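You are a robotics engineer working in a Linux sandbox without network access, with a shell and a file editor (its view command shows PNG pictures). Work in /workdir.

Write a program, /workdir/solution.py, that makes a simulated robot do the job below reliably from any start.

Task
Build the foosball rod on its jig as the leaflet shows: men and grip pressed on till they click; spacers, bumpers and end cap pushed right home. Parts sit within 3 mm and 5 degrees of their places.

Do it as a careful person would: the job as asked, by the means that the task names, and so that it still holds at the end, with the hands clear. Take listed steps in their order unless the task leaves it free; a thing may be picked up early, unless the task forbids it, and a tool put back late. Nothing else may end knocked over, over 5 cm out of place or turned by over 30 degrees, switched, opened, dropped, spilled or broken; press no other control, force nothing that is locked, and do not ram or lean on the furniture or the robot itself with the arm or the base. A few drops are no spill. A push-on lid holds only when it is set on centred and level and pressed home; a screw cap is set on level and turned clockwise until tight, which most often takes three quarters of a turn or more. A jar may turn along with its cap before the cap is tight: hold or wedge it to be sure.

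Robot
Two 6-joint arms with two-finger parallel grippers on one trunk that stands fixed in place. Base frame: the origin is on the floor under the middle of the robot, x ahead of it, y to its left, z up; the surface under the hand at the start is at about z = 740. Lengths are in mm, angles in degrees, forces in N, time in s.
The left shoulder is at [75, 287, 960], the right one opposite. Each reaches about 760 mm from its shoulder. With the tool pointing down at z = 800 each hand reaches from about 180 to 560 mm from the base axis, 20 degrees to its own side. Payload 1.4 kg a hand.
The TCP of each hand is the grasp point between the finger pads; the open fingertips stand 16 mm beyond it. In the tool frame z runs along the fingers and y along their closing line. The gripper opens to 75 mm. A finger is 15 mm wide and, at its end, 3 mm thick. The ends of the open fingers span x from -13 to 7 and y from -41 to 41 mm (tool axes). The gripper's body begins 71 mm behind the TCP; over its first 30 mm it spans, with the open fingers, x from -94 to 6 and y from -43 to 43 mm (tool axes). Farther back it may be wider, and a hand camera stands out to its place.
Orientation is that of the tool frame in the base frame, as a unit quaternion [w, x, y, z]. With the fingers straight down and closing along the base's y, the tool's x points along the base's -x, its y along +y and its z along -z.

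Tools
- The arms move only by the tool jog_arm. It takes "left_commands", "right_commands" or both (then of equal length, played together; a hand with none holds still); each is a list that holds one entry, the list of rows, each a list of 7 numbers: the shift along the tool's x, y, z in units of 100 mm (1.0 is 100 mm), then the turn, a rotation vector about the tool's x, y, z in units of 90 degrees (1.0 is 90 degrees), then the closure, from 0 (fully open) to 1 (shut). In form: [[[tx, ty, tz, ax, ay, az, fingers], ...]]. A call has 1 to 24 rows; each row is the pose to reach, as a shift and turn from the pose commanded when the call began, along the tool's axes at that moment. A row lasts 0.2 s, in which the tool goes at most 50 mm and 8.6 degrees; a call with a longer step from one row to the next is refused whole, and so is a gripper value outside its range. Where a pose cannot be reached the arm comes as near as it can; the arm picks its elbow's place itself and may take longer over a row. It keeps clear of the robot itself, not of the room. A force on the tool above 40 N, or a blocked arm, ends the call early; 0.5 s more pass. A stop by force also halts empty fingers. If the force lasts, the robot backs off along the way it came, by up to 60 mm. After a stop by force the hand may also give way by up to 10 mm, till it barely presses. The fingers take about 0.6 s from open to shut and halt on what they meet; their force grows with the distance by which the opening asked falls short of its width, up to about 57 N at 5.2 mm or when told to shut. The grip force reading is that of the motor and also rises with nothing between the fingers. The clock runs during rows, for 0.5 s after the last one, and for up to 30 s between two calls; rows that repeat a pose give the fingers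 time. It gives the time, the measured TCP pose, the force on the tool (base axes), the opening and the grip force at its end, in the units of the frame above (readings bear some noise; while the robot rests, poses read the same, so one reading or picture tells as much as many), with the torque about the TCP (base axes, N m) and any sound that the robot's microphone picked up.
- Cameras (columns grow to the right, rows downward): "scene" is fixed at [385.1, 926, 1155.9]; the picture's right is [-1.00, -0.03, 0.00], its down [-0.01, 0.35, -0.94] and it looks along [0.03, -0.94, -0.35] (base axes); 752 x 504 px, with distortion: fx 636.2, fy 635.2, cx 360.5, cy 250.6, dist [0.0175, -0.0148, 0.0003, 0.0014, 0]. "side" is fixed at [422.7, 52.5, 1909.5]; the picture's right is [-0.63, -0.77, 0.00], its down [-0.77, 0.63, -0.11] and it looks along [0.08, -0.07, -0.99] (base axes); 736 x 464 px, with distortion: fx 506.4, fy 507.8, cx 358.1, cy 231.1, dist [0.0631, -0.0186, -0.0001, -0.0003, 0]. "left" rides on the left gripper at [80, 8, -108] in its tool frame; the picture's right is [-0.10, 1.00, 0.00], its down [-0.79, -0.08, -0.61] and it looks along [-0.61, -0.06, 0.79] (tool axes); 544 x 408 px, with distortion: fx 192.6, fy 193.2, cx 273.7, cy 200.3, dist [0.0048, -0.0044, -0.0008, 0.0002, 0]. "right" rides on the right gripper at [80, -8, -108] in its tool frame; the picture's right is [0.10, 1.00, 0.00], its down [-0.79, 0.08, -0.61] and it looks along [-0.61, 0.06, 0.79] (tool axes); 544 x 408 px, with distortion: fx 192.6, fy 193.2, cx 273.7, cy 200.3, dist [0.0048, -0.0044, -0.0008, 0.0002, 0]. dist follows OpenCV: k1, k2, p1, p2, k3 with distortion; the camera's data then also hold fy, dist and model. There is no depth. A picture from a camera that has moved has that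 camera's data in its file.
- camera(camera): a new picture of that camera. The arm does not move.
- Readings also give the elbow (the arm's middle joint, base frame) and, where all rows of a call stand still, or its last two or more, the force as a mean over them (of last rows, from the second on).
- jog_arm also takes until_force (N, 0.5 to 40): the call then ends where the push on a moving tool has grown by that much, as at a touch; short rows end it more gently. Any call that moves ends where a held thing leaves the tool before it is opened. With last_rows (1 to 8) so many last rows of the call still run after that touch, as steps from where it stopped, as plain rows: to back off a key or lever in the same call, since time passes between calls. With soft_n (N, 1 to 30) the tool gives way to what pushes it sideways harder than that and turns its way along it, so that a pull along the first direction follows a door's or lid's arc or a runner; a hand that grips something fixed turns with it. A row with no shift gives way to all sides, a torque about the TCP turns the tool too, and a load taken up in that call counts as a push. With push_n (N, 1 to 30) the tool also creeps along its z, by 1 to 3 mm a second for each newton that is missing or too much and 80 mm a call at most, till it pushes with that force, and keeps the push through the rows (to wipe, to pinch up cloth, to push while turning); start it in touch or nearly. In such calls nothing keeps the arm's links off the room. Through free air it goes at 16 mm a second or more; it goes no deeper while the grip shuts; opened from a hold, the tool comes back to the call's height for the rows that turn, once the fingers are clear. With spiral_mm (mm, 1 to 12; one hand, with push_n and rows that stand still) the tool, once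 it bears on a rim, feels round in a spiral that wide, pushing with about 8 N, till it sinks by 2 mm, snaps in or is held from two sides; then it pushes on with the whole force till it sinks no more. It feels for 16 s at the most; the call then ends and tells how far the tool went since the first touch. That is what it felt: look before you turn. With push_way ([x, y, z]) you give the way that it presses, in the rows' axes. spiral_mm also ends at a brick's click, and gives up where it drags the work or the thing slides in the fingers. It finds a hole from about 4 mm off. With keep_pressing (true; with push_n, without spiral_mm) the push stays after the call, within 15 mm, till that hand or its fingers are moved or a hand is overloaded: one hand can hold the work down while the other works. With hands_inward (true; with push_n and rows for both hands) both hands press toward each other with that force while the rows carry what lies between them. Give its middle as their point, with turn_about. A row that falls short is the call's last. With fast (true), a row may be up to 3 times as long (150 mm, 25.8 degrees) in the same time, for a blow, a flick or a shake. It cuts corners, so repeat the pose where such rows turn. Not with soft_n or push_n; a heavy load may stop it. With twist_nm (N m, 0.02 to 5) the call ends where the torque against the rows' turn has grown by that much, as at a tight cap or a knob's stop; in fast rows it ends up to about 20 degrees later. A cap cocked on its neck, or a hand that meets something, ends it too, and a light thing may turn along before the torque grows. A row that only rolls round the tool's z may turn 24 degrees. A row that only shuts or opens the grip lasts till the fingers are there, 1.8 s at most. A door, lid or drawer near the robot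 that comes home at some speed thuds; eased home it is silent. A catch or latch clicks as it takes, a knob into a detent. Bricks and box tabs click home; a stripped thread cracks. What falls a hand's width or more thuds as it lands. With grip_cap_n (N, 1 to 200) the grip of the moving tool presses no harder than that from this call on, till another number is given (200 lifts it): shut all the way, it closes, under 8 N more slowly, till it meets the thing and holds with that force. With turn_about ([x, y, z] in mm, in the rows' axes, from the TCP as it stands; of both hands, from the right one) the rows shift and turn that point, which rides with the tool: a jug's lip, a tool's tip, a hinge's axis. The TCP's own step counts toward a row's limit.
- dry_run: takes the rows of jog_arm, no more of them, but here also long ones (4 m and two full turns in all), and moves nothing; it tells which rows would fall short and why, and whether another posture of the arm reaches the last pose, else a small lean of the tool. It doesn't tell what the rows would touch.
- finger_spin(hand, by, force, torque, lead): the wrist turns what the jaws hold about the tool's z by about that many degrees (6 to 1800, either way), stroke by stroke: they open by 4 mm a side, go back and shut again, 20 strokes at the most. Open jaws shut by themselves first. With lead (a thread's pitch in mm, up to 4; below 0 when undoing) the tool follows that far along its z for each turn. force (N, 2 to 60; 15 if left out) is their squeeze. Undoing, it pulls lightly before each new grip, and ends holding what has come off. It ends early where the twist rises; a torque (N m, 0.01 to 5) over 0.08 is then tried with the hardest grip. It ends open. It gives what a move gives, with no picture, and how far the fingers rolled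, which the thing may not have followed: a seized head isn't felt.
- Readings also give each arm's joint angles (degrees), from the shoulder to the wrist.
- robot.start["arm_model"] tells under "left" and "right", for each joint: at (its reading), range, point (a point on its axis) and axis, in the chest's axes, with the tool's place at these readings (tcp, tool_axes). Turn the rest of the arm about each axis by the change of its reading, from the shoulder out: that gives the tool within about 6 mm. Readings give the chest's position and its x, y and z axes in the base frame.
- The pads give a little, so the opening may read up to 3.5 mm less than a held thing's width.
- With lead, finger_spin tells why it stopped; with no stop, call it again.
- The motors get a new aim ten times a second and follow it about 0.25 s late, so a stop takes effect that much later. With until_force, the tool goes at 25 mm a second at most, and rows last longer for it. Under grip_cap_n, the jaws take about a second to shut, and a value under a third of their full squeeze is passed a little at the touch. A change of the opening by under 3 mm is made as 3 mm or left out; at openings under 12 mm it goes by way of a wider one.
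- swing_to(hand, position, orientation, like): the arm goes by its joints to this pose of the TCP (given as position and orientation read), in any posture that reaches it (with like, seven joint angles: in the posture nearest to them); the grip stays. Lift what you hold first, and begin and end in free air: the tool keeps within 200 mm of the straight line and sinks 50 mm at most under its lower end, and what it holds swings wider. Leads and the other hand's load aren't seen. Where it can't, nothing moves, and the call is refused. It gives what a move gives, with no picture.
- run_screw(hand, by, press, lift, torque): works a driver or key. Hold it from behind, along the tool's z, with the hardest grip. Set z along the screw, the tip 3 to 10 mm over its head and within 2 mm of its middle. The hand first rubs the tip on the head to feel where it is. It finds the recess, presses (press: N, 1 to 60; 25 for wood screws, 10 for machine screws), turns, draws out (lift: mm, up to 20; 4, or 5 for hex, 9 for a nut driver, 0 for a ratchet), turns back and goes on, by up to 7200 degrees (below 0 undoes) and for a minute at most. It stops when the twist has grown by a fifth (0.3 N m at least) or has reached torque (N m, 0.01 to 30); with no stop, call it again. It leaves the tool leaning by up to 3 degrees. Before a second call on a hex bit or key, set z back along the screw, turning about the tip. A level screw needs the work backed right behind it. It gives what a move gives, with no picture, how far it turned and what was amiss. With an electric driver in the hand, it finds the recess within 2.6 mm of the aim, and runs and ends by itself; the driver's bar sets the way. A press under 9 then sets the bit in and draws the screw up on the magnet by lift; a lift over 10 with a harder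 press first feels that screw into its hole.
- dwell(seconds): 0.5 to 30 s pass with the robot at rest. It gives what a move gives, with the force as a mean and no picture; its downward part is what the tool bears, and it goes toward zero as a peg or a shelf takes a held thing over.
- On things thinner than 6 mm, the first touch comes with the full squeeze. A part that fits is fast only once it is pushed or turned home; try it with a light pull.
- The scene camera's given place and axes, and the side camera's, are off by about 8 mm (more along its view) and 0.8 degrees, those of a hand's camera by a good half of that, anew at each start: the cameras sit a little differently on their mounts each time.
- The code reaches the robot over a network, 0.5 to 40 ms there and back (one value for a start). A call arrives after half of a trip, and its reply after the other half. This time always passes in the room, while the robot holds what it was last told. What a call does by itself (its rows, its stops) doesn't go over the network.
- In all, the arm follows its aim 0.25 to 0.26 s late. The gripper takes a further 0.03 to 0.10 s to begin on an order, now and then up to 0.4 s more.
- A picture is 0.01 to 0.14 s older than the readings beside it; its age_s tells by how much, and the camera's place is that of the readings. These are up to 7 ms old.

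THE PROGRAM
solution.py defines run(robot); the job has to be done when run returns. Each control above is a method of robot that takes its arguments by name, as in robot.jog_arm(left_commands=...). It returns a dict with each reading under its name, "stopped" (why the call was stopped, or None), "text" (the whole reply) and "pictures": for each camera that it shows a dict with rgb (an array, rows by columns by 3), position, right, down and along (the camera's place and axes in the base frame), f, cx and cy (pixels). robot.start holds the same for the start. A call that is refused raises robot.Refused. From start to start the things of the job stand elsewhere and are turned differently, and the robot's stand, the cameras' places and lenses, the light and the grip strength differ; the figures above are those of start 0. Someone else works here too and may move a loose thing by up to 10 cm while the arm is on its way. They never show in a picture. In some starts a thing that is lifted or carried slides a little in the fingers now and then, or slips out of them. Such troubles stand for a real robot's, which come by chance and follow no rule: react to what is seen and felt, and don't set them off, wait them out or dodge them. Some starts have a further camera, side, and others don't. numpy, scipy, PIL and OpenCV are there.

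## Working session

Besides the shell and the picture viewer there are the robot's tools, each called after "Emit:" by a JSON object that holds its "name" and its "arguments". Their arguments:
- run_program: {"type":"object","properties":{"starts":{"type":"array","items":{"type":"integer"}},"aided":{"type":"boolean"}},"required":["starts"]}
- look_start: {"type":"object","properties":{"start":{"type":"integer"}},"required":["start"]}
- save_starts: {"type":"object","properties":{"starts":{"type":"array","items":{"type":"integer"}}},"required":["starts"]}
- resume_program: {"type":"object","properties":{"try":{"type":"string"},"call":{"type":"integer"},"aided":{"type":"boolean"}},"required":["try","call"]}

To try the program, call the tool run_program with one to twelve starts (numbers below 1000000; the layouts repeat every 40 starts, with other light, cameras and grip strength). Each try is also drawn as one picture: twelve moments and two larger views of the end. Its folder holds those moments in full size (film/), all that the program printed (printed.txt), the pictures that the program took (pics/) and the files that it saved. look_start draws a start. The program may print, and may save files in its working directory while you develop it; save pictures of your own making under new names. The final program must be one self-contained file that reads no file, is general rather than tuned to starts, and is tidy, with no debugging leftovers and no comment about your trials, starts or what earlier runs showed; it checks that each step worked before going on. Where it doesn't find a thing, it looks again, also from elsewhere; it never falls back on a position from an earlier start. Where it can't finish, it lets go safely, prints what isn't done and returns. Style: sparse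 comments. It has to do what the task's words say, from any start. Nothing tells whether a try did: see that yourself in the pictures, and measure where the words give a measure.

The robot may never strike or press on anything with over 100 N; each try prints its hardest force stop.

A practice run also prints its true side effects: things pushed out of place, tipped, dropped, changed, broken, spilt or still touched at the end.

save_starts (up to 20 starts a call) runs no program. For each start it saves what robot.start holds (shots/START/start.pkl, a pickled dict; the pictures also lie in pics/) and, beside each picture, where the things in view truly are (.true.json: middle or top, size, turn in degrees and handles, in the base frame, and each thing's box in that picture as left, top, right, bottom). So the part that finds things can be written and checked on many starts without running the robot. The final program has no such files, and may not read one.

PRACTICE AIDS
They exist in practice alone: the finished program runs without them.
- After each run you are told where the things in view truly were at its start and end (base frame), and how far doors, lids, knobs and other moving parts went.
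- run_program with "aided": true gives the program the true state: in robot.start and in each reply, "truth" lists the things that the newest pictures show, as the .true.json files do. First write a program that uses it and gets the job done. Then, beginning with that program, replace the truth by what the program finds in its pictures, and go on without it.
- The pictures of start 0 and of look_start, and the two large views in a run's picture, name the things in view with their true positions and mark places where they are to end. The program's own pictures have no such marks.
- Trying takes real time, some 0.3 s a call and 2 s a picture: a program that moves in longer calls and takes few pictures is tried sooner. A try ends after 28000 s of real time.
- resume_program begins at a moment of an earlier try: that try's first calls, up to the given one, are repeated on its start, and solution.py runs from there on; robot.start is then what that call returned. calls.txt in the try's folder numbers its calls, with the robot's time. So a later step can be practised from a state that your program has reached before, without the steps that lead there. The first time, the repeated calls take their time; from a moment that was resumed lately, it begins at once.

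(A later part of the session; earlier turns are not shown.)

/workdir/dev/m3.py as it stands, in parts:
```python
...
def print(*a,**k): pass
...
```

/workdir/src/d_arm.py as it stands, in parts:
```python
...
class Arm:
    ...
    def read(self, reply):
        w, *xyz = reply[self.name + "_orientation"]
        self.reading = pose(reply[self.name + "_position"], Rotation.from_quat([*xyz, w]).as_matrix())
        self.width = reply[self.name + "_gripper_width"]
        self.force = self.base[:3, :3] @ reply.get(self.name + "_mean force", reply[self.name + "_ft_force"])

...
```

```bash
cd /workdir && ls runs/040_start221 runs/040_start221/film; ls runs/040_start221/pics | tail -8; python3 -c "
from PIL import Image
import glob
for f in sorted(glob.glob('runs/040_start221/film/*.png'))[-4:]+['runs/040_start221/film.png']: print(f, Image.open(f).size)"
```

```text
runs/040_start221:
calls.txt
film
film.png
pics
printed.txt
solution.py

runs/040_start221/film:
00_0s.png
01_63s.png
02_86s.png
03_130s.png
04_193s.png
05_276s.png
06_348s.png
07_485s.png
08_673s.png
09_875s.png
10_975s.png
11_1130s.png
796_right.json
796_right.png
815_right.json
815_right.png
817_left.json
817_left.png
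820_right.json
820_right.png
runs/040_start221/film/08_673s.png (640, 400)
runs/040_start221/film/09_875s.png (640, 400)
runs/040_start221/film/10_975s.png (640, 400)
runs/040_start221/film/11_1130s.png (640, 400)
runs/040_start221/film.png (1280, 1000)
```

View /workdir/runs/040_start221/film.png

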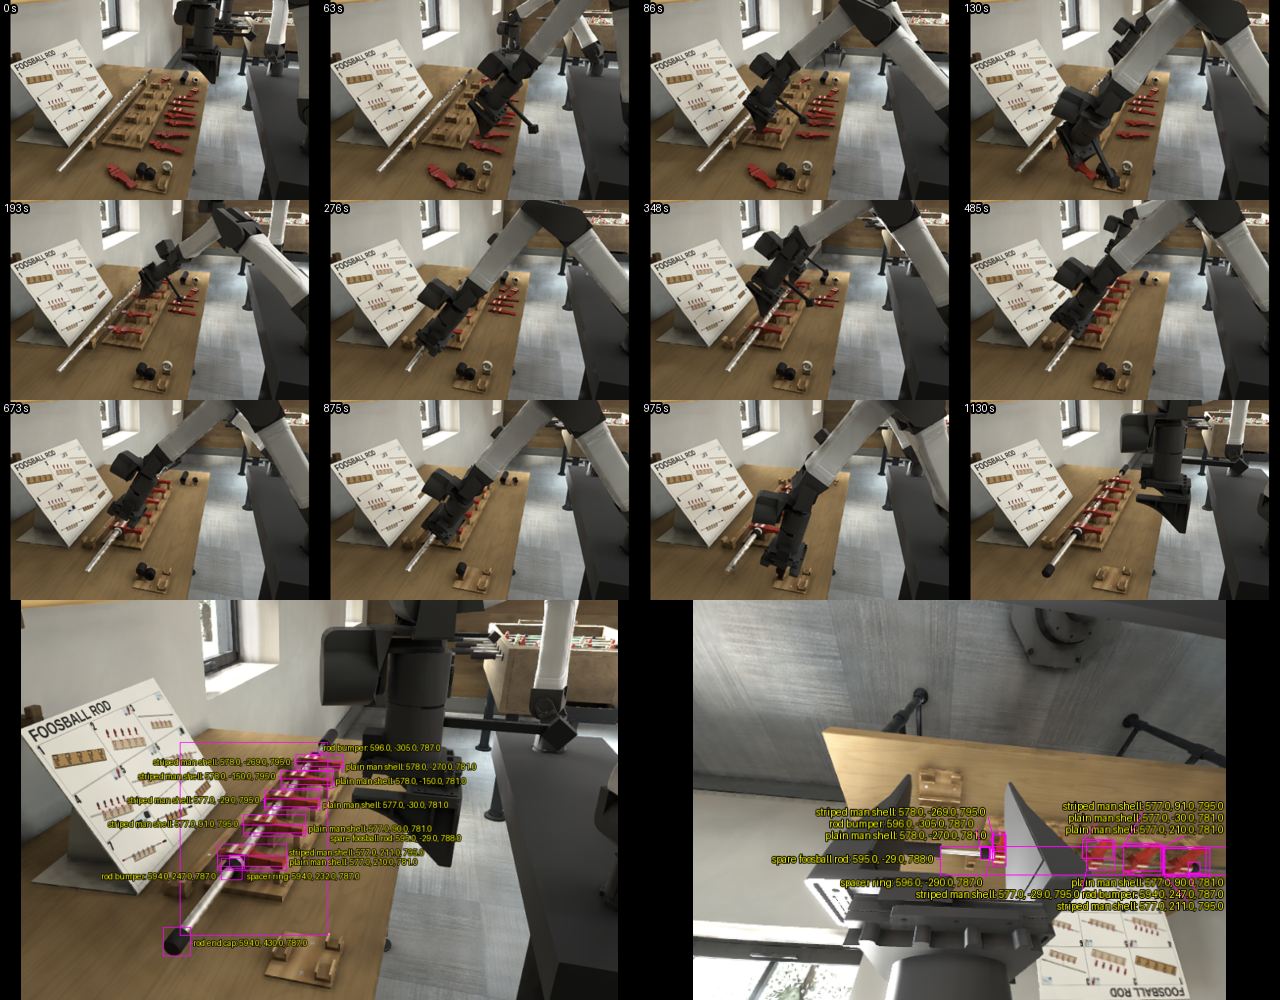

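```bash
cd /workdir && python3 - <<'EOF'
from PIL import Image, ImageDraw
import glob, os, json
starts=[206,207,208,209,210,211,214,215,216,217,220,221]
W=Image.new('RGB',(4*408,3*306))
for i,s in enumerate(starts):
    pics=sorted(glob.glob(f'runs/040_start{s}/pics/*_right.png'), key=lambda f:int(os.path.basename(f).split('_')[0]))
    f=pics[-2]
    im=Image.open(f).convert('RGB').resize((408,306),Image.LANCZOS)
    ImageDraw.Draw(im).text((4,4),f'{s} {os.path.basename(f)}',fill=(255,255,0))
    W.paste(im,((i%4)*408,(i//4)*306))
    print(s,[os.path.basename(p) for p in pics[-3:]], open(f'runs/040_start{s}/printed.txt').read().count('Not done'))
W.save('v/grips40.png')
EOF
cat runs/040_start221/pics/815_right.json; tail -12 runs/040_start221/calls.txt
```

```text
206 ['901_right.png', '919_right.png', '924_right.png'] 0
207 ['709_right.png', '722_right.png', '727_right.png'] 0
208 ['674_right.png', '691_right.png', '696_right.png'] 0
209 ['661_right.png', '682_right.png', '687_right.png'] 0
210 ['743_right.png', '760_right.png', '765_right.png'] 0
211 ['746_right.png', '765_right.png', '770_right.png'] 0
214 ['719_right.png', '740_right.png', '745_right.png'] 0
215 ['771_right.png', '793_right.png', '799_right.png'] 0
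216 ['618_right.png', '637_right.png', '643_right.png'] 0
217 ['723_right.png', '743_right.png', '748_right.png'] 0
220 ['641_right.png', '659_right.png', '664_right.png'] 0
221 ['796_right.png', '815_right.png', '820_right.png'] 0
{"position": [449.6, -425.6, 894.7], "right": [0.5588, 0.0734, 0.8261], "down": [-0.1612, -0.9675, 0.195], "along": [0.8135, -0.242, -0.5288], "f": 192.6, "cx": 273.7, "cy": 200.3, "fy": 193.2, "dist": [0.0048, -0.0044, -0.0008, 0.0002, 0], "model": "radial", "age_s": 0.036}757 1108.2 s jog_arm
758 1109.6 s jog_arm
759 1110.5 s jog_arm
760 1111.2 s jog_arm
761 1112.9 s jog_arm
762 1112.9 s camera
763 1117.8 s jog_arm
764 1117.8 s camera
765 1121.5 s jog_arm
766 1126.2 s jog_arm
767 1126.2 s camera
768 1130.1 s jog_arm
```

View /workdir/v/grips40.png

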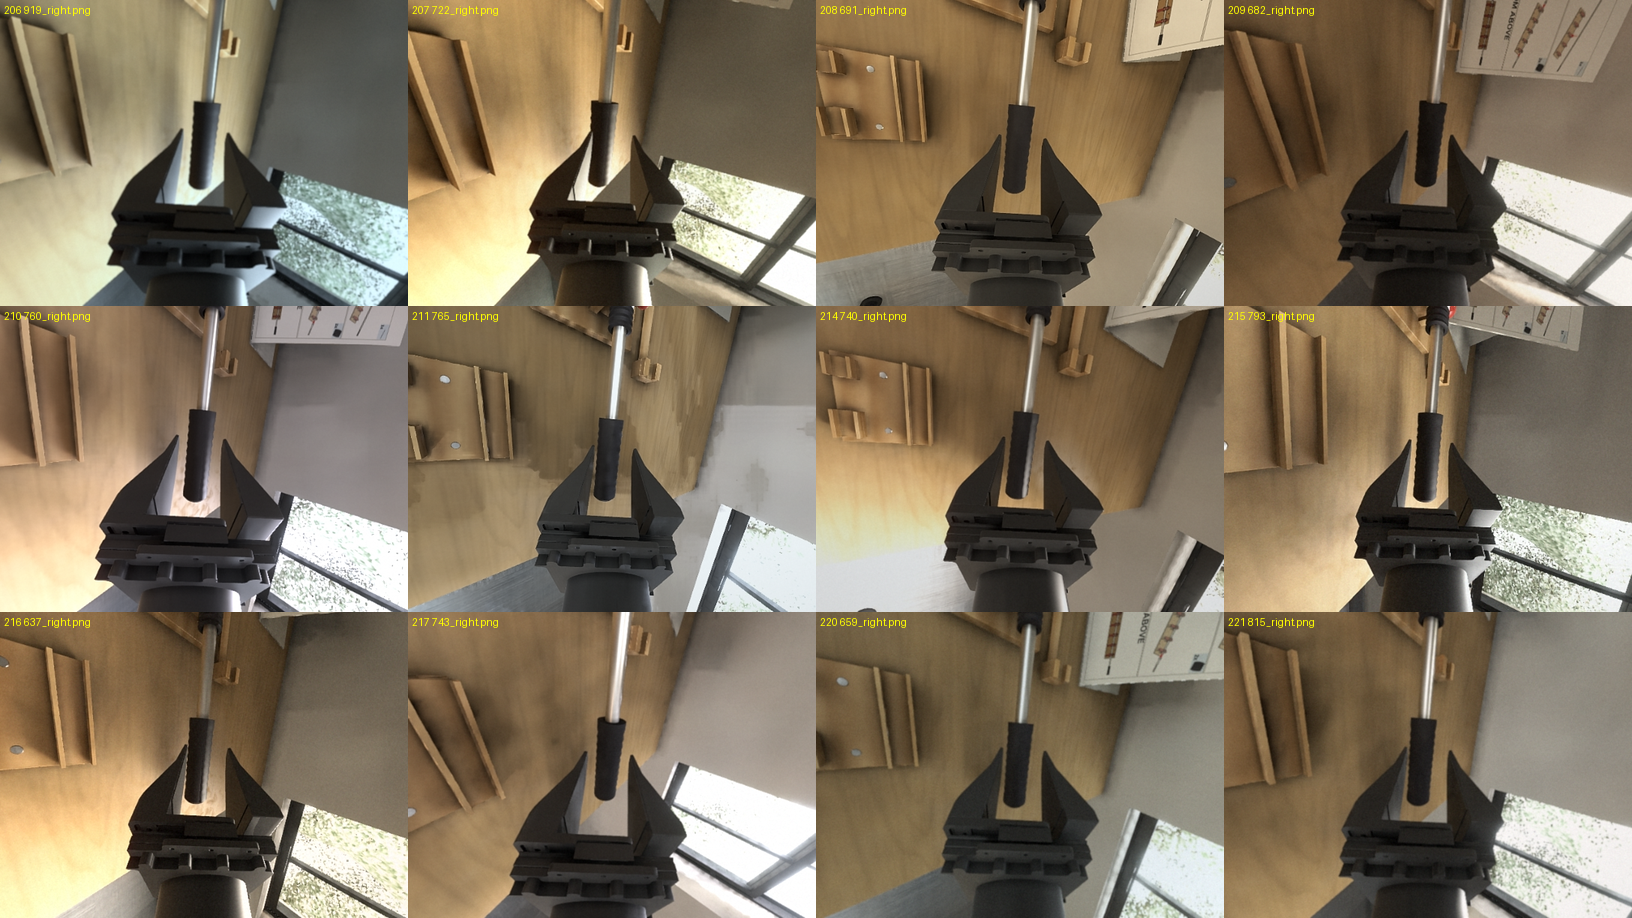

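```bash
cd /workdir && for d in runs/*_start18 runs/*_start58 runs/*_start98 runs/*_start138 runs/*_start178; do [ -d $d ] && { echo $d $(tail -1 $d/calls.txt); tail -4 $d/printed.txt | cut -c1-200; }; done; ls shots/18 shots/18/pics 2>/dev/null; python3 - <<'EOF'
import json,glob
for f in glob.glob('/workdir/shots/18/pics/*scene*.true.json')+glob.glob('/workdir/shots/18/*scene*.true.json'):
    t=json.load(open(f)); t=t.get('things',t) if isinstance(t,dict) else t
    for x in t: print({k:v for k,v in x.items() if k in('name','centre','middle','turn','turn_deg','yaw')})
EOF
python3 - <<'EOF'
from PIL import Image
import glob, os
pics=sorted(glob.glob('/workdir/runs/040_start221/pics/*_left.png'), key=lambda f:int(os.path.basename(f).split('_')[0]))
print(pics[-3:])
Image.open(pics[-2]).resize((1088,816),Image.LANCZOS).save('/workdir/v/cap221.png')
EOF
```

```text
runs/026_start18 531 782.9 s jog_arm
Trouble with the plain shells: the plain shell lies where it can't be taken.
Trouble with the plain shells: the plain shell lies where it can't be taken.
Not done: the plain shells, the rod, the striped shells, the left spacer, the right spacer, the left bumper, the right bumper, the left end cap, the right grip, the last check
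== end 531 t=782.9 cpu=114
runs/037_start18
shots/18:
pics
start.pkl

shots/18/pics:
000_left.json
000_left.png
000_left.true.json
000_right.json
000_right.png
000_right.true.json
000_scene.json
000_scene.png
000_scene.true.json
000_side.json
000_side.png
000_side.true.json
{'name': 'plain man shell', 'centre': [691.0, 239.0, 748.0], 'yaw': 21.0}
{'name': 'plain man shell', 'centre': [535.0, 441.0, 747.0], 'yaw': 50.0}
{'name': 'plain man shell', 'centre': [475.0, 182.0, 747.0], 'yaw': -137.0}
{'name': 'plain man shell', 'centre': [494.0, 9.0, 747.0], 'yaw': -91.0}
{'name': 'plain man shell', 'centre': [755.0, -58.0, 747.0], 'yaw': 180.0}
{'name': 'spare foosball rod', 'centre': [729.0, -80.0, 770.0], 'yaw': 0.0}
{'name': 'spacer ring', 'centre': [460.0, 285.0, 769.0], 'yaw': 180.0}
{'name': 'rod bumper', 'centre': [500.0, 319.0, 758.0], 'yaw': -1.0}
{'name': 'rod end cap', 'centre': [524.0, 315.0, 768.0], 'yaw': -41.0}
{'name': 'spacer ring', 'centre': [460.0, -445.0, 769.0], 'yaw': 0.0}
{'name': 'rod bumper', 'centre': [463.0, -468.0, 761.0], 'yaw': -91.0}
{'name': 'striped man shell', 'centre': [484.0, -96.0, 747.0], 'yaw': 103.0}
{'name': 'striped man shell', 'centre': [497.0, -171.0, 747.0], 'yaw': -79.0}
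{'name': 'striped man shell', 'centre': [462.0, -257.0, 747.0], 'yaw': -114.0}
{'name': 'striped man shell', 'centre': [612.0, -468.0, 747.0], 'yaw': -31.0}
{'name': 'striped man shell', 'centre': [444.0, -386.0, 747.0], 'yaw': 156.0}
['/workdir/runs/040_start221/pics/748_left.png', '/workdir/runs/040_start221/pics/763_left.png', '/workdir/runs/040_start221/pics/817_left.png']
tail: cannot open 'runs/037_start18/calls.txt' for reading: No such file or directory
tail: cannot open 'runs/037_start18/printed.txt' for reading: No such file or directory
```

View /workdir/v/cap221.png

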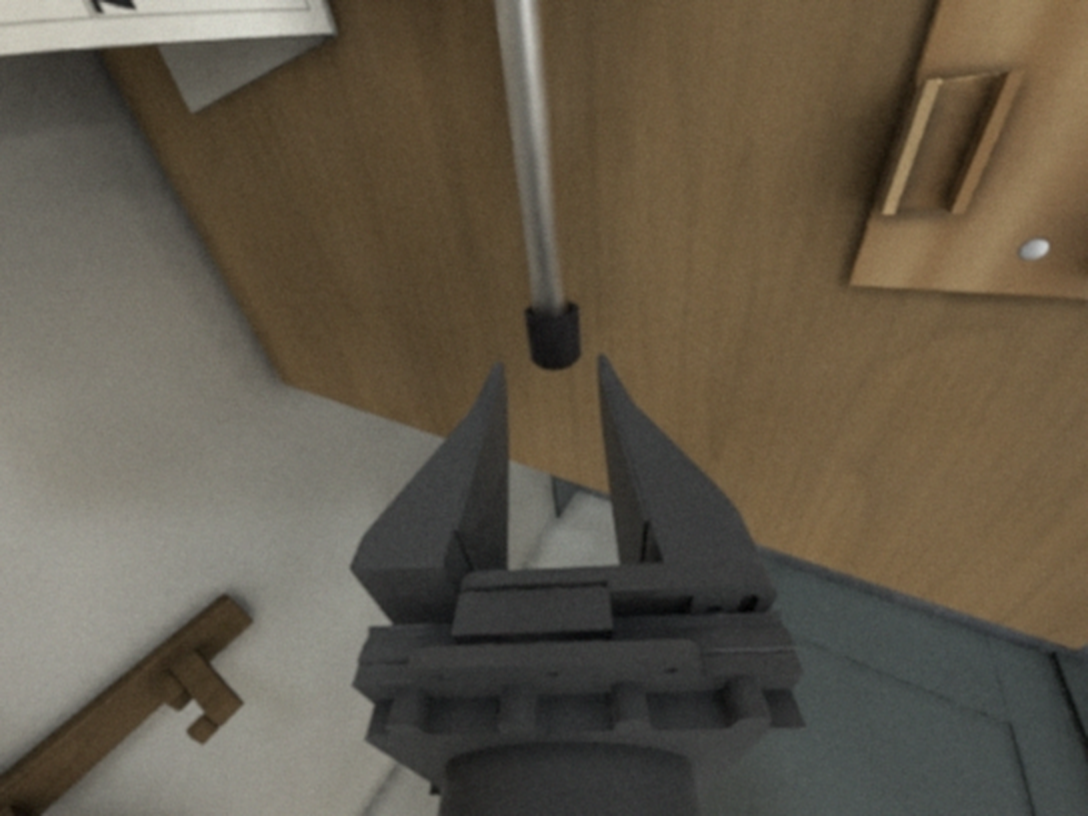

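Emit:
{"name": "run_program", "arguments": {"starts": [218,222,223,224,225,226,227,228]}}

```text
start 218: the program ran to its end; ended at 739 s after 437 calls; force stops 0; side effects: none; picture: runs/041_start218/film.png
truly, at the start (base frame, mm): plain man shell middle [691.0, 239.0, 748.0], turned 21.0 degrees; plain man shell middle [535.0, 441.0, 747.0], turned 50.0 degrees; plain man shell middle [475.0, 182.0, 747.0], turned -137.0 degrees; plain man shell middle [494.0, 9.0, 747.0], turned -91.0 degrees; plain man shell middle [755.0, -58.0, 747.0], turned 180.0 degrees; spare foosball rod middle [729.0, -80.0, 770.0], turned 0.0 degrees; spacer ring middle [460.0, 285.0, 769.0], turned 180.0 degrees; rod bumper middle [500.0, 319.0, 758.0], turned -1.0 degrees; rod end cap middle [524.0, 315.0, 768.0], turned -41.0 degrees; spacer ring middle [460.0, -445.0, 769.0], turned 0.0 degrees; rod bumper middle [463.0, -468.0, 761.0], turned -91.0 degrees; striped man shell middle [484.0, -96.0, 747.0], turned 103.0 degrees; striped man shell middle [497.0, -171.0, 747.0], turned -79.0 degrees; striped man shell middle [462.0, -257.0, 747.0], turned -114.0 degrees; striped man shell middle [612.0, -468.0, 747.0], turned -31.0 degrees; striped man shell middle [444.0, -386.0, 747.0], turned 156.0 degrees
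truly, at the end (base frame, mm): plain man shell middle [628.0, -80.0, 781.0], turned -90.0 degrees; plain man shell middle [627.0, -201.0, 781.0], turned -90.0 degrees; plain man shell middle [628.0, 159.0, 781.0], turned -90.0 degrees; plain man shell middle [628.0, -320.0, 781.0], turned -90.0 degrees; plain man shell middle [755.0, -58.0, 747.0], turned 180.0 degrees; spare foosball rod middle [731.0, -80.0, 770.0], turned 180.0 degrees; spacer ring middle [460.0, 285.0, 769.0], turned 180.0 degrees; rod bumper middle [500.0, 319.0, 758.0], turned -1.0 degrees; rod end cap middle [524.0, 315.0, 768.0], turned -41.0 degrees; spacer ring middle [460.0, -445.0, 769.0], turned 0.0 degrees; rod bumper middle [463.0, -468.0, 761.0], turned -91.0 degrees; striped man shell middle [484.0, -96.0, 747.0], turned 103.0 degrees; striped man shell middle [497.0, -171.0, 747.0], turned -79.0 degrees; striped man shell middle [462.0, -257.0, 747.0], turned -114.0 degrees; striped man shell middle [612.0, -468.0, 747.0], turned -31.0 degrees; striped man shell middle [444.0, -386.0, 747.0], turned 156.0 degrees
Trouble with the plain shells: the plain shell lies where it can't be taken.
Trouble with the plain shells: the plain shell lies where it can't be taken.
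Trouble with the plain shells: the plain shell lies where it can't be taken.
Trouble with the plain shells: the plain shell lies where it can't be taken.
Trouble with the plain shells: the plain shell lies where it can't be taken.
Trouble with the plain shells: the plain shell lies where it can't be taken.
Trouble with the plain shells: the plain shell lies where it can't be taken.
Trouble with the plain shells: the plain shell lies where it can't be taken.
Trouble with the plain shells: the plain shell lies where it can't be taken.
Trouble with the plain shells: the plain shell lies where it can't be taken.
Not done: the plain shells, the rod, the striped shells, the left spacer, the right spacer, the left bumper, the right bumper, the left end cap, the right grip, the last check

start 222: the program ran to its end; ended at 979 s after 685 calls; force stops 0; side effects: none; picture: runs/041_start222/film.png
truly, at the start (base frame, mm): plain man shell middle [423.0, 382.0, 747.0], turned -22.0 degrees; plain man shell middle [577.0, 497.0, 747.0], turned 99.0 degrees; plain man shell middle [438.0, 623.0, 747.0], turned -95.0 degrees; plain man shell middle [416.0, 255.0, 747.0], turned -137.0 degrees; plain man shell middle [447.0, 155.0, 747.0], turned -89.0 degrees; spare foosball rod middle [679.0, 120.0, 770.0], turned 0.0 degrees; spacer ring middle [428.0, 505.0, 758.0], turned 177.0 degrees; rod bumper middle [441.0, 541.0, 758.0], turned -20.0 degrees; rod end cap middle [474.0, 515.0, 768.0], turned -179.0 degrees; spacer ring middle [410.0, -245.0, 769.0], turned 0.0 degrees; rod bumper middle [411.0, -313.0, 770.0], turned 134.0 degrees; striped man shell middle [442.0, 91.0, 747.0], turned -91.0 degrees; striped man shell middle [426.0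, 30.0, 747.0], turned 97.0 degrees; striped man shell middle [430.0, -62.0, 747.0], turned -88.0 degrees; striped man shell middle [445.0, -121.0, 747.0], turned -81.0 degrees; striped man shell middle [607.0, -266.0, 747.0], turned 38.0 degrees
truly, at the end (base frame, mm): plain man shell middle [577.0, 360.0, 781.0], turned -90.0 degrees; plain man shell middle [578.0, -120.0, 781.0], turned -90.0 degrees; plain man shell middle [578.0, 0.0, 781.0], turned -90.0 degrees; plain man shell middle [577.0, 240.0, 781.0], turned -90.0 degrees; plain man shell middle [577.0, 120.0, 781.0], turned -90.0 degrees; spare foosball rod middle [595.0, 121.0, 788.0], turned -180.0 degrees; spacer ring middle [594.0, 382.0, 787.0], turned 0.0 degrees; rod bumper middle [595.0, 397.0, 787.0], turned 0.0 degrees; rod end cap middle [594.0, 579.0, 787.0], turned -180.0 degrees; spacer ring middle [596.0, -140.0, 787.0], turned 0.0 degrees; rod bumper middle [596.0, -155.0, 787.0], turned 0.0 degrees; striped man shell middle [577.0, 240.0, 795.0], turned -90.0 degrees; striped man shell middle [578.0, 0.0, 795.0], turned -90.0 degrees; striped man shell middle [577.0, 120.0, 795.0], turned -90.0 degrees; striped man shell middle [578.0, -120.0, 795.0], turned -90.0 degrees; striped man shell middle [577.0, 360.0, 795.0], turned -90.0 degrees

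start 223: the program ran to its end; ended at 942 s after 633 calls; force stops 0; side effects: none; picture: runs/041_start223/film.png
truly, at the start (base frame, mm): plain man shell middle [368.0, 512.0, 747.0], turned 105.0 degrees; plain man shell middle [490.0, 397.0, 747.0], turned -108.0 degrees; plain man shell middle [342.0, 227.0, 747.0], turned 139.0 degrees; plain man shell middle [345.0, 136.0, 747.0], turned -95.0 degrees; plain man shell middle [347.0, 58.0, 747.0], turned 63.0 degrees; spare foosball rod middle [579.0, 20.0, 770.0], turned 0.0 degrees; spacer ring middle [310.0, 387.0, 769.0], turned 0.0 degrees; rod bumper middle [310.0, 440.0, 769.0], turned -28.0 degrees; rod end cap middle [374.0, 415.0, 768.0], turned 90.0 degrees; spacer ring middle [310.0, -347.0, 769.0], turned 61.0 degrees; rod bumper middle [310.0, -400.0, 769.0], turned 24.0 degrees; striped man shell middle [328.0, -68.0, 747.0], turned -108.0 degrees; striped man shell middle [525.0, -359.0, 747.0], turned -166.0 degrees; striped man shell middle [325.0, -155.0, 747.0], turned -82.0 degrees; striped man shell middle [325.0, -257.0, 747.0], turned -86.0 degrees; striped man shell middle [450.0, -414.0, 747.0], turned 12.0 degrees
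truly, at the end (base frame, mm): plain man shell middle [477.0, -100.0, 781.0], turned -90.0 degrees; plain man shell middle [477.0, 20.0, 781.0], turned -90.0 degrees; plain man shell middle [477.0, 260.0, 781.0], turned -90.0 degrees; plain man shell middle [477.0, 140.0, 781.0], turned -90.0 degrees; plain man shell middle [477.0, -220.0, 781.0], turned -90.0 degrees; spare foosball rod middle [495.0, 21.0, 788.0], turned 180.0 degrees; spacer ring middle [495.0, 282.0, 787.0], turned 180.0 degrees; rod bumper middle [495.0, 298.0, 787.0], turned 180.0 degrees; rod end cap middle [495.0, 480.0, 787.0], turned 179.0 degrees; spacer ring middle [494.0, -240.0, 787.0], turned 0.0 degrees; rod bumper middle [494.0, -256.0, 787.0], turned 1.0 degrees; striped man shell middle [477.0, 260.0, 795.0], turned -90.0 degrees; striped man shell middle [477.0, 20.0, 795.0], turned -90.0 degrees; striped man shell middle [477.0, 140.0, 795.0], turned -90.0 degrees; striped man shell middle [477.0, -100.0, 795.0], turned -90.0 degrees; striped man shell middle [477.0, -220.0, 795.0], turned -89.0 degrees
Trouble with the plain shells: the plain shell lies where it can't be taken.

start 224: the program ran to its end; ended at 959 s after 651 calls; force stops 0; side effects: none; picture: runs/041_start224/film.png
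truly, at the start (base frame, mm): plain man shell middle [349.0, 551.0, 747.0], turned 161.0 degrees; plain man shell middle [386.0, 285.0, 747.0], turned -107.0 degrees; plain man shell middle [390.0, 174.0, 747.0], turned -94.0 degrees; plain man shell middle [393.0, 120.0, 747.0], turned -90.0 degrees; plain man shell middle [395.0, 64.0, 747.0], turned -97.0 degrees; spare foosball rod middle [629.0, 20.0, 770.0], turned 0.0 degrees; spacer ring middle [360.0, 385.0, 769.0], turned 180.0 degrees; rod bumper middle [360.0, 448.0, 769.0], turned 142.0 degrees; rod end cap middle [424.0, 415.0, 768.0], turned 90.0 degrees; spacer ring middle [360.0, -345.0, 769.0], turned 0.0 degrees; rod bumper middle [360.0, -400.0, 769.0], turned 24.0 degrees; striped man shell middle [391.0, 3.0, 747.0], turned -86.0 degrees; striped man shell middle [380.0, -55.0, 747.0], turned -90.0 degrees; striped man shell middle [382.0, -174.0, 747.0], turned 81.0 degrees; striped man shell middle [382.0, -263.0, 747.0], turned 96.0 degrees; striped man shell middle [555.0, -379.0, 747.0], turned 43.0 degrees
truly, at the end (base frame, mm): plain man shell middle [527.0, -100.0, 781.0], turned -90.0 degrees; plain man shell middle [528.0, 260.0, 781.0], turned -90.0 degrees; plain man shell middle [528.0, 140.0, 781.0], turned -90.0 degrees; plain man shell middle [527.0, 20.0, 781.0], turned -90.0 degrees; plain man shell middle [527.0, -220.0, 781.0], turned -90.0 degrees; spare foosball rod middle [545.0, 21.0, 788.0], turned 180.0 degrees; spacer ring middle [546.0, 282.0, 787.0], turned 180.0 degrees; rod bumper middle [546.0, 297.0, 787.0], turned 180.0 degrees; rod end cap middle [546.0, 480.0, 787.0], turned 180.0 degrees; spacer ring middle [544.0, -240.0, 787.0], turned 0.0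 degrees; rod bumper middle [544.0, -255.0, 787.0], turned 0.0 degrees; striped man shell middle [528.0, 140.0, 795.0], turned -90.0 degrees; striped man shell middle [527.0, -220.0, 795.0], turned -89.0 degrees; striped man shell middle [527.0, 20.0, 795.0], turned -91.0 degrees; striped man shell middle [527.0, -100.0, 795.0], turned -89.0 degrees; striped man shell middle [528.0, 260.0, 795.0], turned -90.0 degrees

start 225: the program ran to its end; ended at 2527 s after 1677 calls; force stops 0; side effects: none; picture: runs/041_start225/film.png
truly, at the start (base frame, mm): plain man shell middle [481.0, 449.0, 747.0], turned 70.0 degrees; plain man shell middle [346.0, 260.0, 747.0], turned -98.0 degrees; plain man shell middle [332.0, 191.0, 747.0], turned -100.0 degrees; plain man shell middle [342.0, 118.0, 747.0], turned -94.0 degrees; plain man shell middle [331.0, -2.0, 747.0], turned -95.0 degrees; spare foosball rod middle [579.0, 20.0, 770.0], turned 0.0 degrees; spacer ring middle [310.0, 385.0, 769.0], turned 180.0 degrees; rod bumper middle [310.0, 440.0, 769.0], turned -28.0 degrees; rod end cap middle [374.0, 415.0, 768.0], turned 90.0 degrees; spacer ring middle [339.0, -393.0, 749.0], turned 143.0 degrees; rod bumper middle [310.0, -400.0, 769.0], turned 24.0 degrees; striped man shell middle [348.0, -57.0, 747.0], turned -87.0 degrees; striped man shell middle [512.0, -320.0, 747.0], turned 103.0 degrees; striped man shell middle [332.0, -138.0, 747.0], turned 90.0 degrees; striped man shell middle [335.0, -202.0, 747.0], turned -84.0 degrees; striped man shell middle [338.0, -268.0, 747.0], turned -97.0 degrees
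truly, at the end (base frame, mm): plain man shell middle [478.0, -100.0, 781.0], turned -90.0 degrees; plain man shell middle [477.0, 140.0, 781.0], turned -90.0 degrees; plain man shell middle [477.0, 20.0, 781.0], turned -90.0 degrees; plain man shell middle [477.0, 260.0, 781.0], turned -90.0 degrees; plain man shell middle [478.0, -220.0, 781.0], turned -90.0 degrees; spare foosball rod middle [495.0, 21.0, 788.0], turned -180.0 degrees; spacer ring middle [495.0, 282.0, 787.0], turned -180.0 degrees; rod bumper middle [495.0, 297.0, 787.0], turned 0.0 degrees; rod end cap middle [494.0, 479.0, 787.0], turned -180.0 degrees; spacer ring middle [496.0, -240.0, 787.0], turned 0.0 degrees; rod bumper middle [496.0, -255.0, 787.0], turned 0.0 degrees; striped man shell middle [477.0, 260.0, 795.0], turned -90.0 degrees; striped man shell middle [477.0, 140.0, 795.0], turned -90.0 degrees; striped man shell middle [477.0, 20.0, 795.0], turned -90.0 degrees; striped man shell middle [478.0, -100.0, 795.0], turned -90.0 degrees; striped man shell middle [478.0, -220.0, 795.0], turned -89.0 degrees
Trouble with the plain shells: the plain shell slipped out of the hand.
Trouble with the left bumper: the bumper slipped out of the hand.
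Trouble with the left end cap: the end cap slipped out of the hand.
Trouble with the left end cap: the end cap doesn't go on the rod.
Trouble with the left end cap: the end cap doesn't go on the rod.
Trouble with the left end cap: the end cap doesn't go on the rod.
Trouble with the left end cap: the end cap is the wrong way round.

start 226: the program ran to its end; ended at 875 s after 619 calls; force stops 0; side effects: none; picture: runs/041_start226/film.png
truly, at the start (base frame, mm): plain man shell middle [350.0, 366.0, 747.0], turned -90.0 degrees; plain man shell middle [350.0, 313.0, 747.0], turned -98.0 degrees; plain man shell middle [446.0, 441.0, 747.0], turned -60.0 degrees; plain man shell middle [330.0, 137.0, 747.0], turned -86.0 degrees; plain man shell middle [322.0, 192.0, 747.0], turned 94.0 degrees; spare foosball rod middle [579.0, 70.0, 770.0], turned 0.0 degrees; spacer ring middle [310.0, 435.0, 769.0], turned 180.0 degrees; rod bumper middle [310.0, 490.0, 769.0], turned -28.0 degrees; rod end cap middle [374.0, 465.0, 768.0], turned 90.0 degrees; spacer ring middle [332.0, -316.0, 758.0], turned 164.0 degrees; rod bumper middle [310.0, -350.0, 769.0], turned 24.0 degrees; striped man shell middle [331.0, 50.0, 747.0], turned -80.0 degrees; striped man shell middle [333.0, -47.0, 747.0], turned -88.0 degrees; striped man shell middle [344.0, -115.0, 747.0], turned -87.0 degrees; striped man shell middle [334.0, -216.0, 747.0], turned -96.0 degrees; striped man shell middle [497.0, -300.0, 747.0], turned -174.0 degrees
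truly, at the end (base frame, mm): plain man shell middle [477.0, 190.0, 781.0], turned -90.0 degrees; plain man shell middle [477.0, 310.0, 781.0], turned -90.0 degrees; plain man shell middle [477.0, -50.0, 781.0], turned -90.0 degrees; plain man shell middle [477.0, 70.0, 781.0], turned -90.0 degrees; plain man shell middle [477.0, -170.0, 781.0], turned -90.0 degrees; spare foosball rod middle [495.0, 71.0, 788.0], turned 180.0 degrees; spacer ring middle [495.0, 332.0, 787.0], turned -180.0 degrees; rod bumper middle [495.0, 347.0, 787.0], turned -180.0 degrees; rod end cap middle [495.0, 529.0, 787.0], turned 178.0 degrees; spacer ring middle [495.0, -190.0, 787.0], turned -180.0 degrees; rod bumper middle [495.0, -205.0, 787.0], turned 180.0 degrees; striped man shell middle [477.0, 190.0, 795.0], turned -90.0 degrees; striped man shell middle [477.0, 310.0, 795.0], turned -90.0 degrees; striped man shell middle [477.0, 70.0, 795.0], turned -89.0 degrees; striped man shell middle [477.0, -170.0, 795.0], turned -90.0 degrees; striped man shell middle [477.0, -50.0, 795.0], turned -90.0 degrees

start 227: the program ran to its end; ended at 1011 s after 697 calls; force stops 0; side effects: none; picture: runs/041_start227/film.png
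truly, at the start (base frame, mm): plain man shell middle [498.0, 443.0, 747.0], turned 137.0 degrees; plain man shell middle [335.0, 242.0, 747.0], turned 134.0 degrees; plain man shell middle [536.0, 352.0, 747.0], turned -95.0 degrees; plain man shell middle [382.0, 144.0, 747.0], turned -83.0 degrees; plain man shell middle [374.0, 72.0, 747.0], turned 108.0 degrees; spare foosball rod middle [629.0, 20.0, 770.0], turned 0.0 degrees; spacer ring middle [360.0, 385.0, 769.0], turned 180.0 degrees; rod bumper middle [468.0, 458.0, 754.0], turned 4.0 degrees; rod end cap middle [401.0, 402.0, 756.0], turned 177.0 degrees; spacer ring middle [360.0, -345.0, 769.0], turned 0.0 degrees; rod bumper middle [362.0, -368.0, 757.0], turned -75.0 degrees; striped man shell middle [381.0, -23.0, 747.0], turned -79.0 degrees; striped man shell middle [383.0, -88.0, 747.0], turned -92.0 degrees; striped man shell middle [380.0, -141.0, 747.0], turned -90.0 degrees; striped man shell middle [337.0, -437.0, 747.0], turned 38.0 degrees; striped man shell middle [364.0, -245.0, 747.0], turned 180.0 degrees
truly, at the end (base frame, mm): plain man shell middle [527.0, -100.0, 781.0], turned -90.0 degrees; plain man shell middle [527.0, 20.0, 781.0], turned -90.0 degrees; plain man shell middle [527.0, 140.0, 781.0], turned -90.0 degrees; plain man shell middle [527.0, 260.0, 781.0], turned -90.0 degrees; plain man shell middle [528.0, -220.0, 781.0], turned -90.0 degrees; spare foosball rod middle [545.0, 21.0, 788.0], turned -180.0 degrees; spacer ring middle [544.0, 283.0, 787.0], turned -180.0 degrees; rod bumper middle [544.0, 298.0, 787.0], turned -1.0 degrees; rod end cap middle [544.0, 480.0, 787.0], turned 179.0 degrees; spacer ring middle [546.0, -240.0, 787.0], turned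 1.0 degrees; rod bumper middle [546.0, -256.0, 787.0], turned 0.0 degrees; striped man shell middle [527.0, 260.0, 795.0], turned -89.0 degrees; striped man shell middle [527.0, 140.0, 795.0], turned -90.0 degrees; striped man shell middle [527.0, -100.0, 795.0], turned -89.0 degrees; striped man shell middle [527.0, 20.0, 795.0], turned -90.0 degrees; striped man shell middle [528.0, -220.0, 795.0], turned -89.0 degrees
Trouble with the left end cap: the end cap slipped out of the hand.

start 228: the program ran to its end; ended at 919 s after 653 calls; force stops 0; side effects: none; picture: runs/041_start228/film.png
truly, at the start (base frame, mm): plain man shell middle [495.0, 249.0, 747.0], turned -77.0 degrees; plain man shell middle [454.0, 403.0, 747.0], turned 45.0 degrees; plain man shell middle [332.0, 105.0, 747.0], turned -75.0 degrees; plain man shell middle [345.0, 29.0, 747.0], turned -92.0 degrees; plain man shell middle [326.0, -42.0, 747.0], turned -75.0 degrees; spare foosball rod middle [579.0, -80.0, 770.0], turned 0.0 degrees; spacer ring middle [310.0, 285.0, 769.0], turned 180.0 degrees; rod bumper middle [335.0, 322.0, 758.0], turned -36.0 degrees; rod end cap middle [374.0, 315.0, 768.0], turned -180.0 degrees; spacer ring middle [310.0, -445.0, 769.0], turned 0.0 degrees; rod bumper middle [346.0, -509.0, 758.0], turned -157.0 degrees; striped man shell middle [321.0, -129.0, 747.0], turned -83.0 degrees; striped man shell middle [326.0, -189.0, 747.0], turned 87.0 degrees; striped man shell middle [306.0, -259.0, 747.0], turned 99.0 degrees; striped man shell middle [482.0, -519.0, 747.0], turned 3.0 degrees; striped man shell middle [294.0, -366.0, 747.0], turned -1.0 degrees
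truly, at the end (base frame, mm): plain man shell middle [477.0, 40.0, 781.0], turned -90.0 degrees; plain man shell middle [477.0, 160.0, 781.0], turned -90.0 degrees; plain man shell middle [477.0, -80.0, 781.0], turned -90.0 degrees; plain man shell middle [478.0, -320.0, 781.0], turned -90.0 degrees; plain man shell middle [477.0, -200.0, 781.0], turned -90.0 degrees; spare foosball rod middle [495.0, -79.0, 788.0], turned -180.0 degrees; spacer ring middle [495.0, 182.0, 787.0], turned -180.0 degrees; rod bumper middle [494.0, 197.0, 787.0], turned 0.0 degrees; rod end cap middle [494.0, 379.0, 787.0], turned 0.0 degrees; spacer ring middle [496.0, -340.0, 787.0], turned 0.0 degrees; rod bumper middle [496.0, -356.0, 787.0], turned -179.0 degrees; striped man shell middle [477.0, -200.0, 795.0], turned -90.0 degrees; striped man shell middle [477.0, 160.0, 795.0], turned -90.0 degrees; striped man shell middle [477.0, 40.0, 795.0], turned -90.0 degrees; striped man shell middle [477.0, -80.0, 795.0], turned -90.0 degrees; striped man shell middle [478.0, -320.0, 795.0], turned -90.0 degrees
```

```bash
cd /workdir && cmp solution.py runs/041_start228/solution.py && echo same && python3 - <<'EOF'
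from PIL import Image, ImageDraw
import glob, os
W=Image.new('RGB',(4*340,2*255))
for i,s in enumerate([222,223,224,225,226,227,228,218]):
    pics=sorted(glob.glob(f'runs/041_start{s}/pics/*_right.png'), key=lambda f:int(os.path.basename(f).split('_')[0]))
    f=pics[-2] if s!=218 else sorted(glob.glob('runs/041_start218/film/*.png'))[-1]
    im=Image.open(f).convert('RGB').resize((340,255))
    ImageDraw.Draw(im).text((4,4),str(s),fill=(255,255,0))
    W.paste(im,((i%4)*340,(i//4)*255))
W.save('v/grips41.png')
EOF
```

```text
same
```

View /workdir/v/grips41.png

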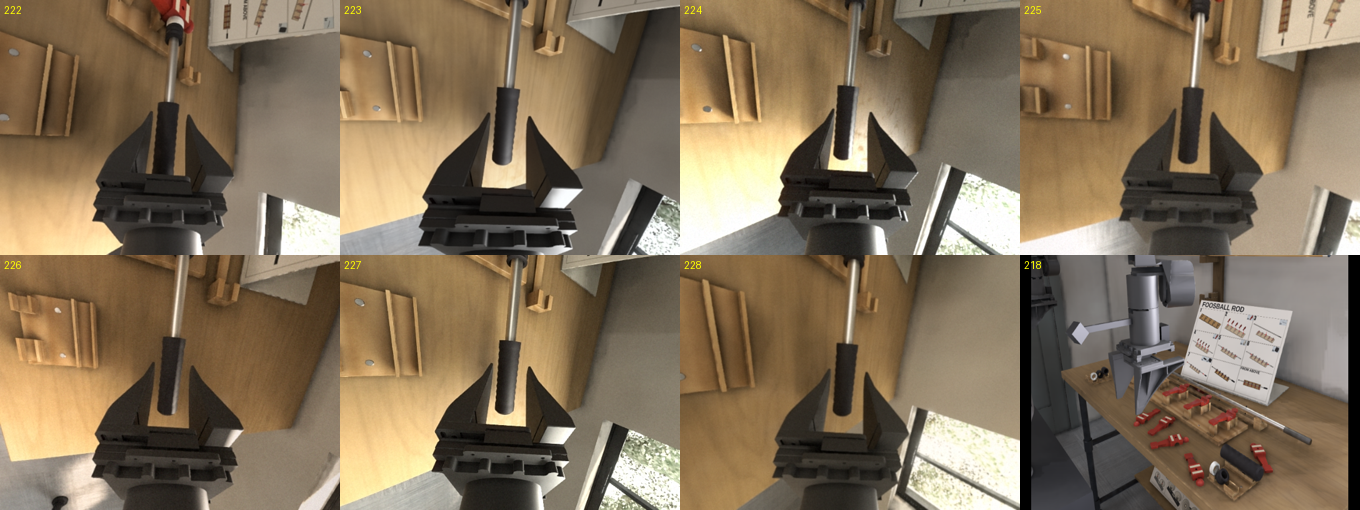

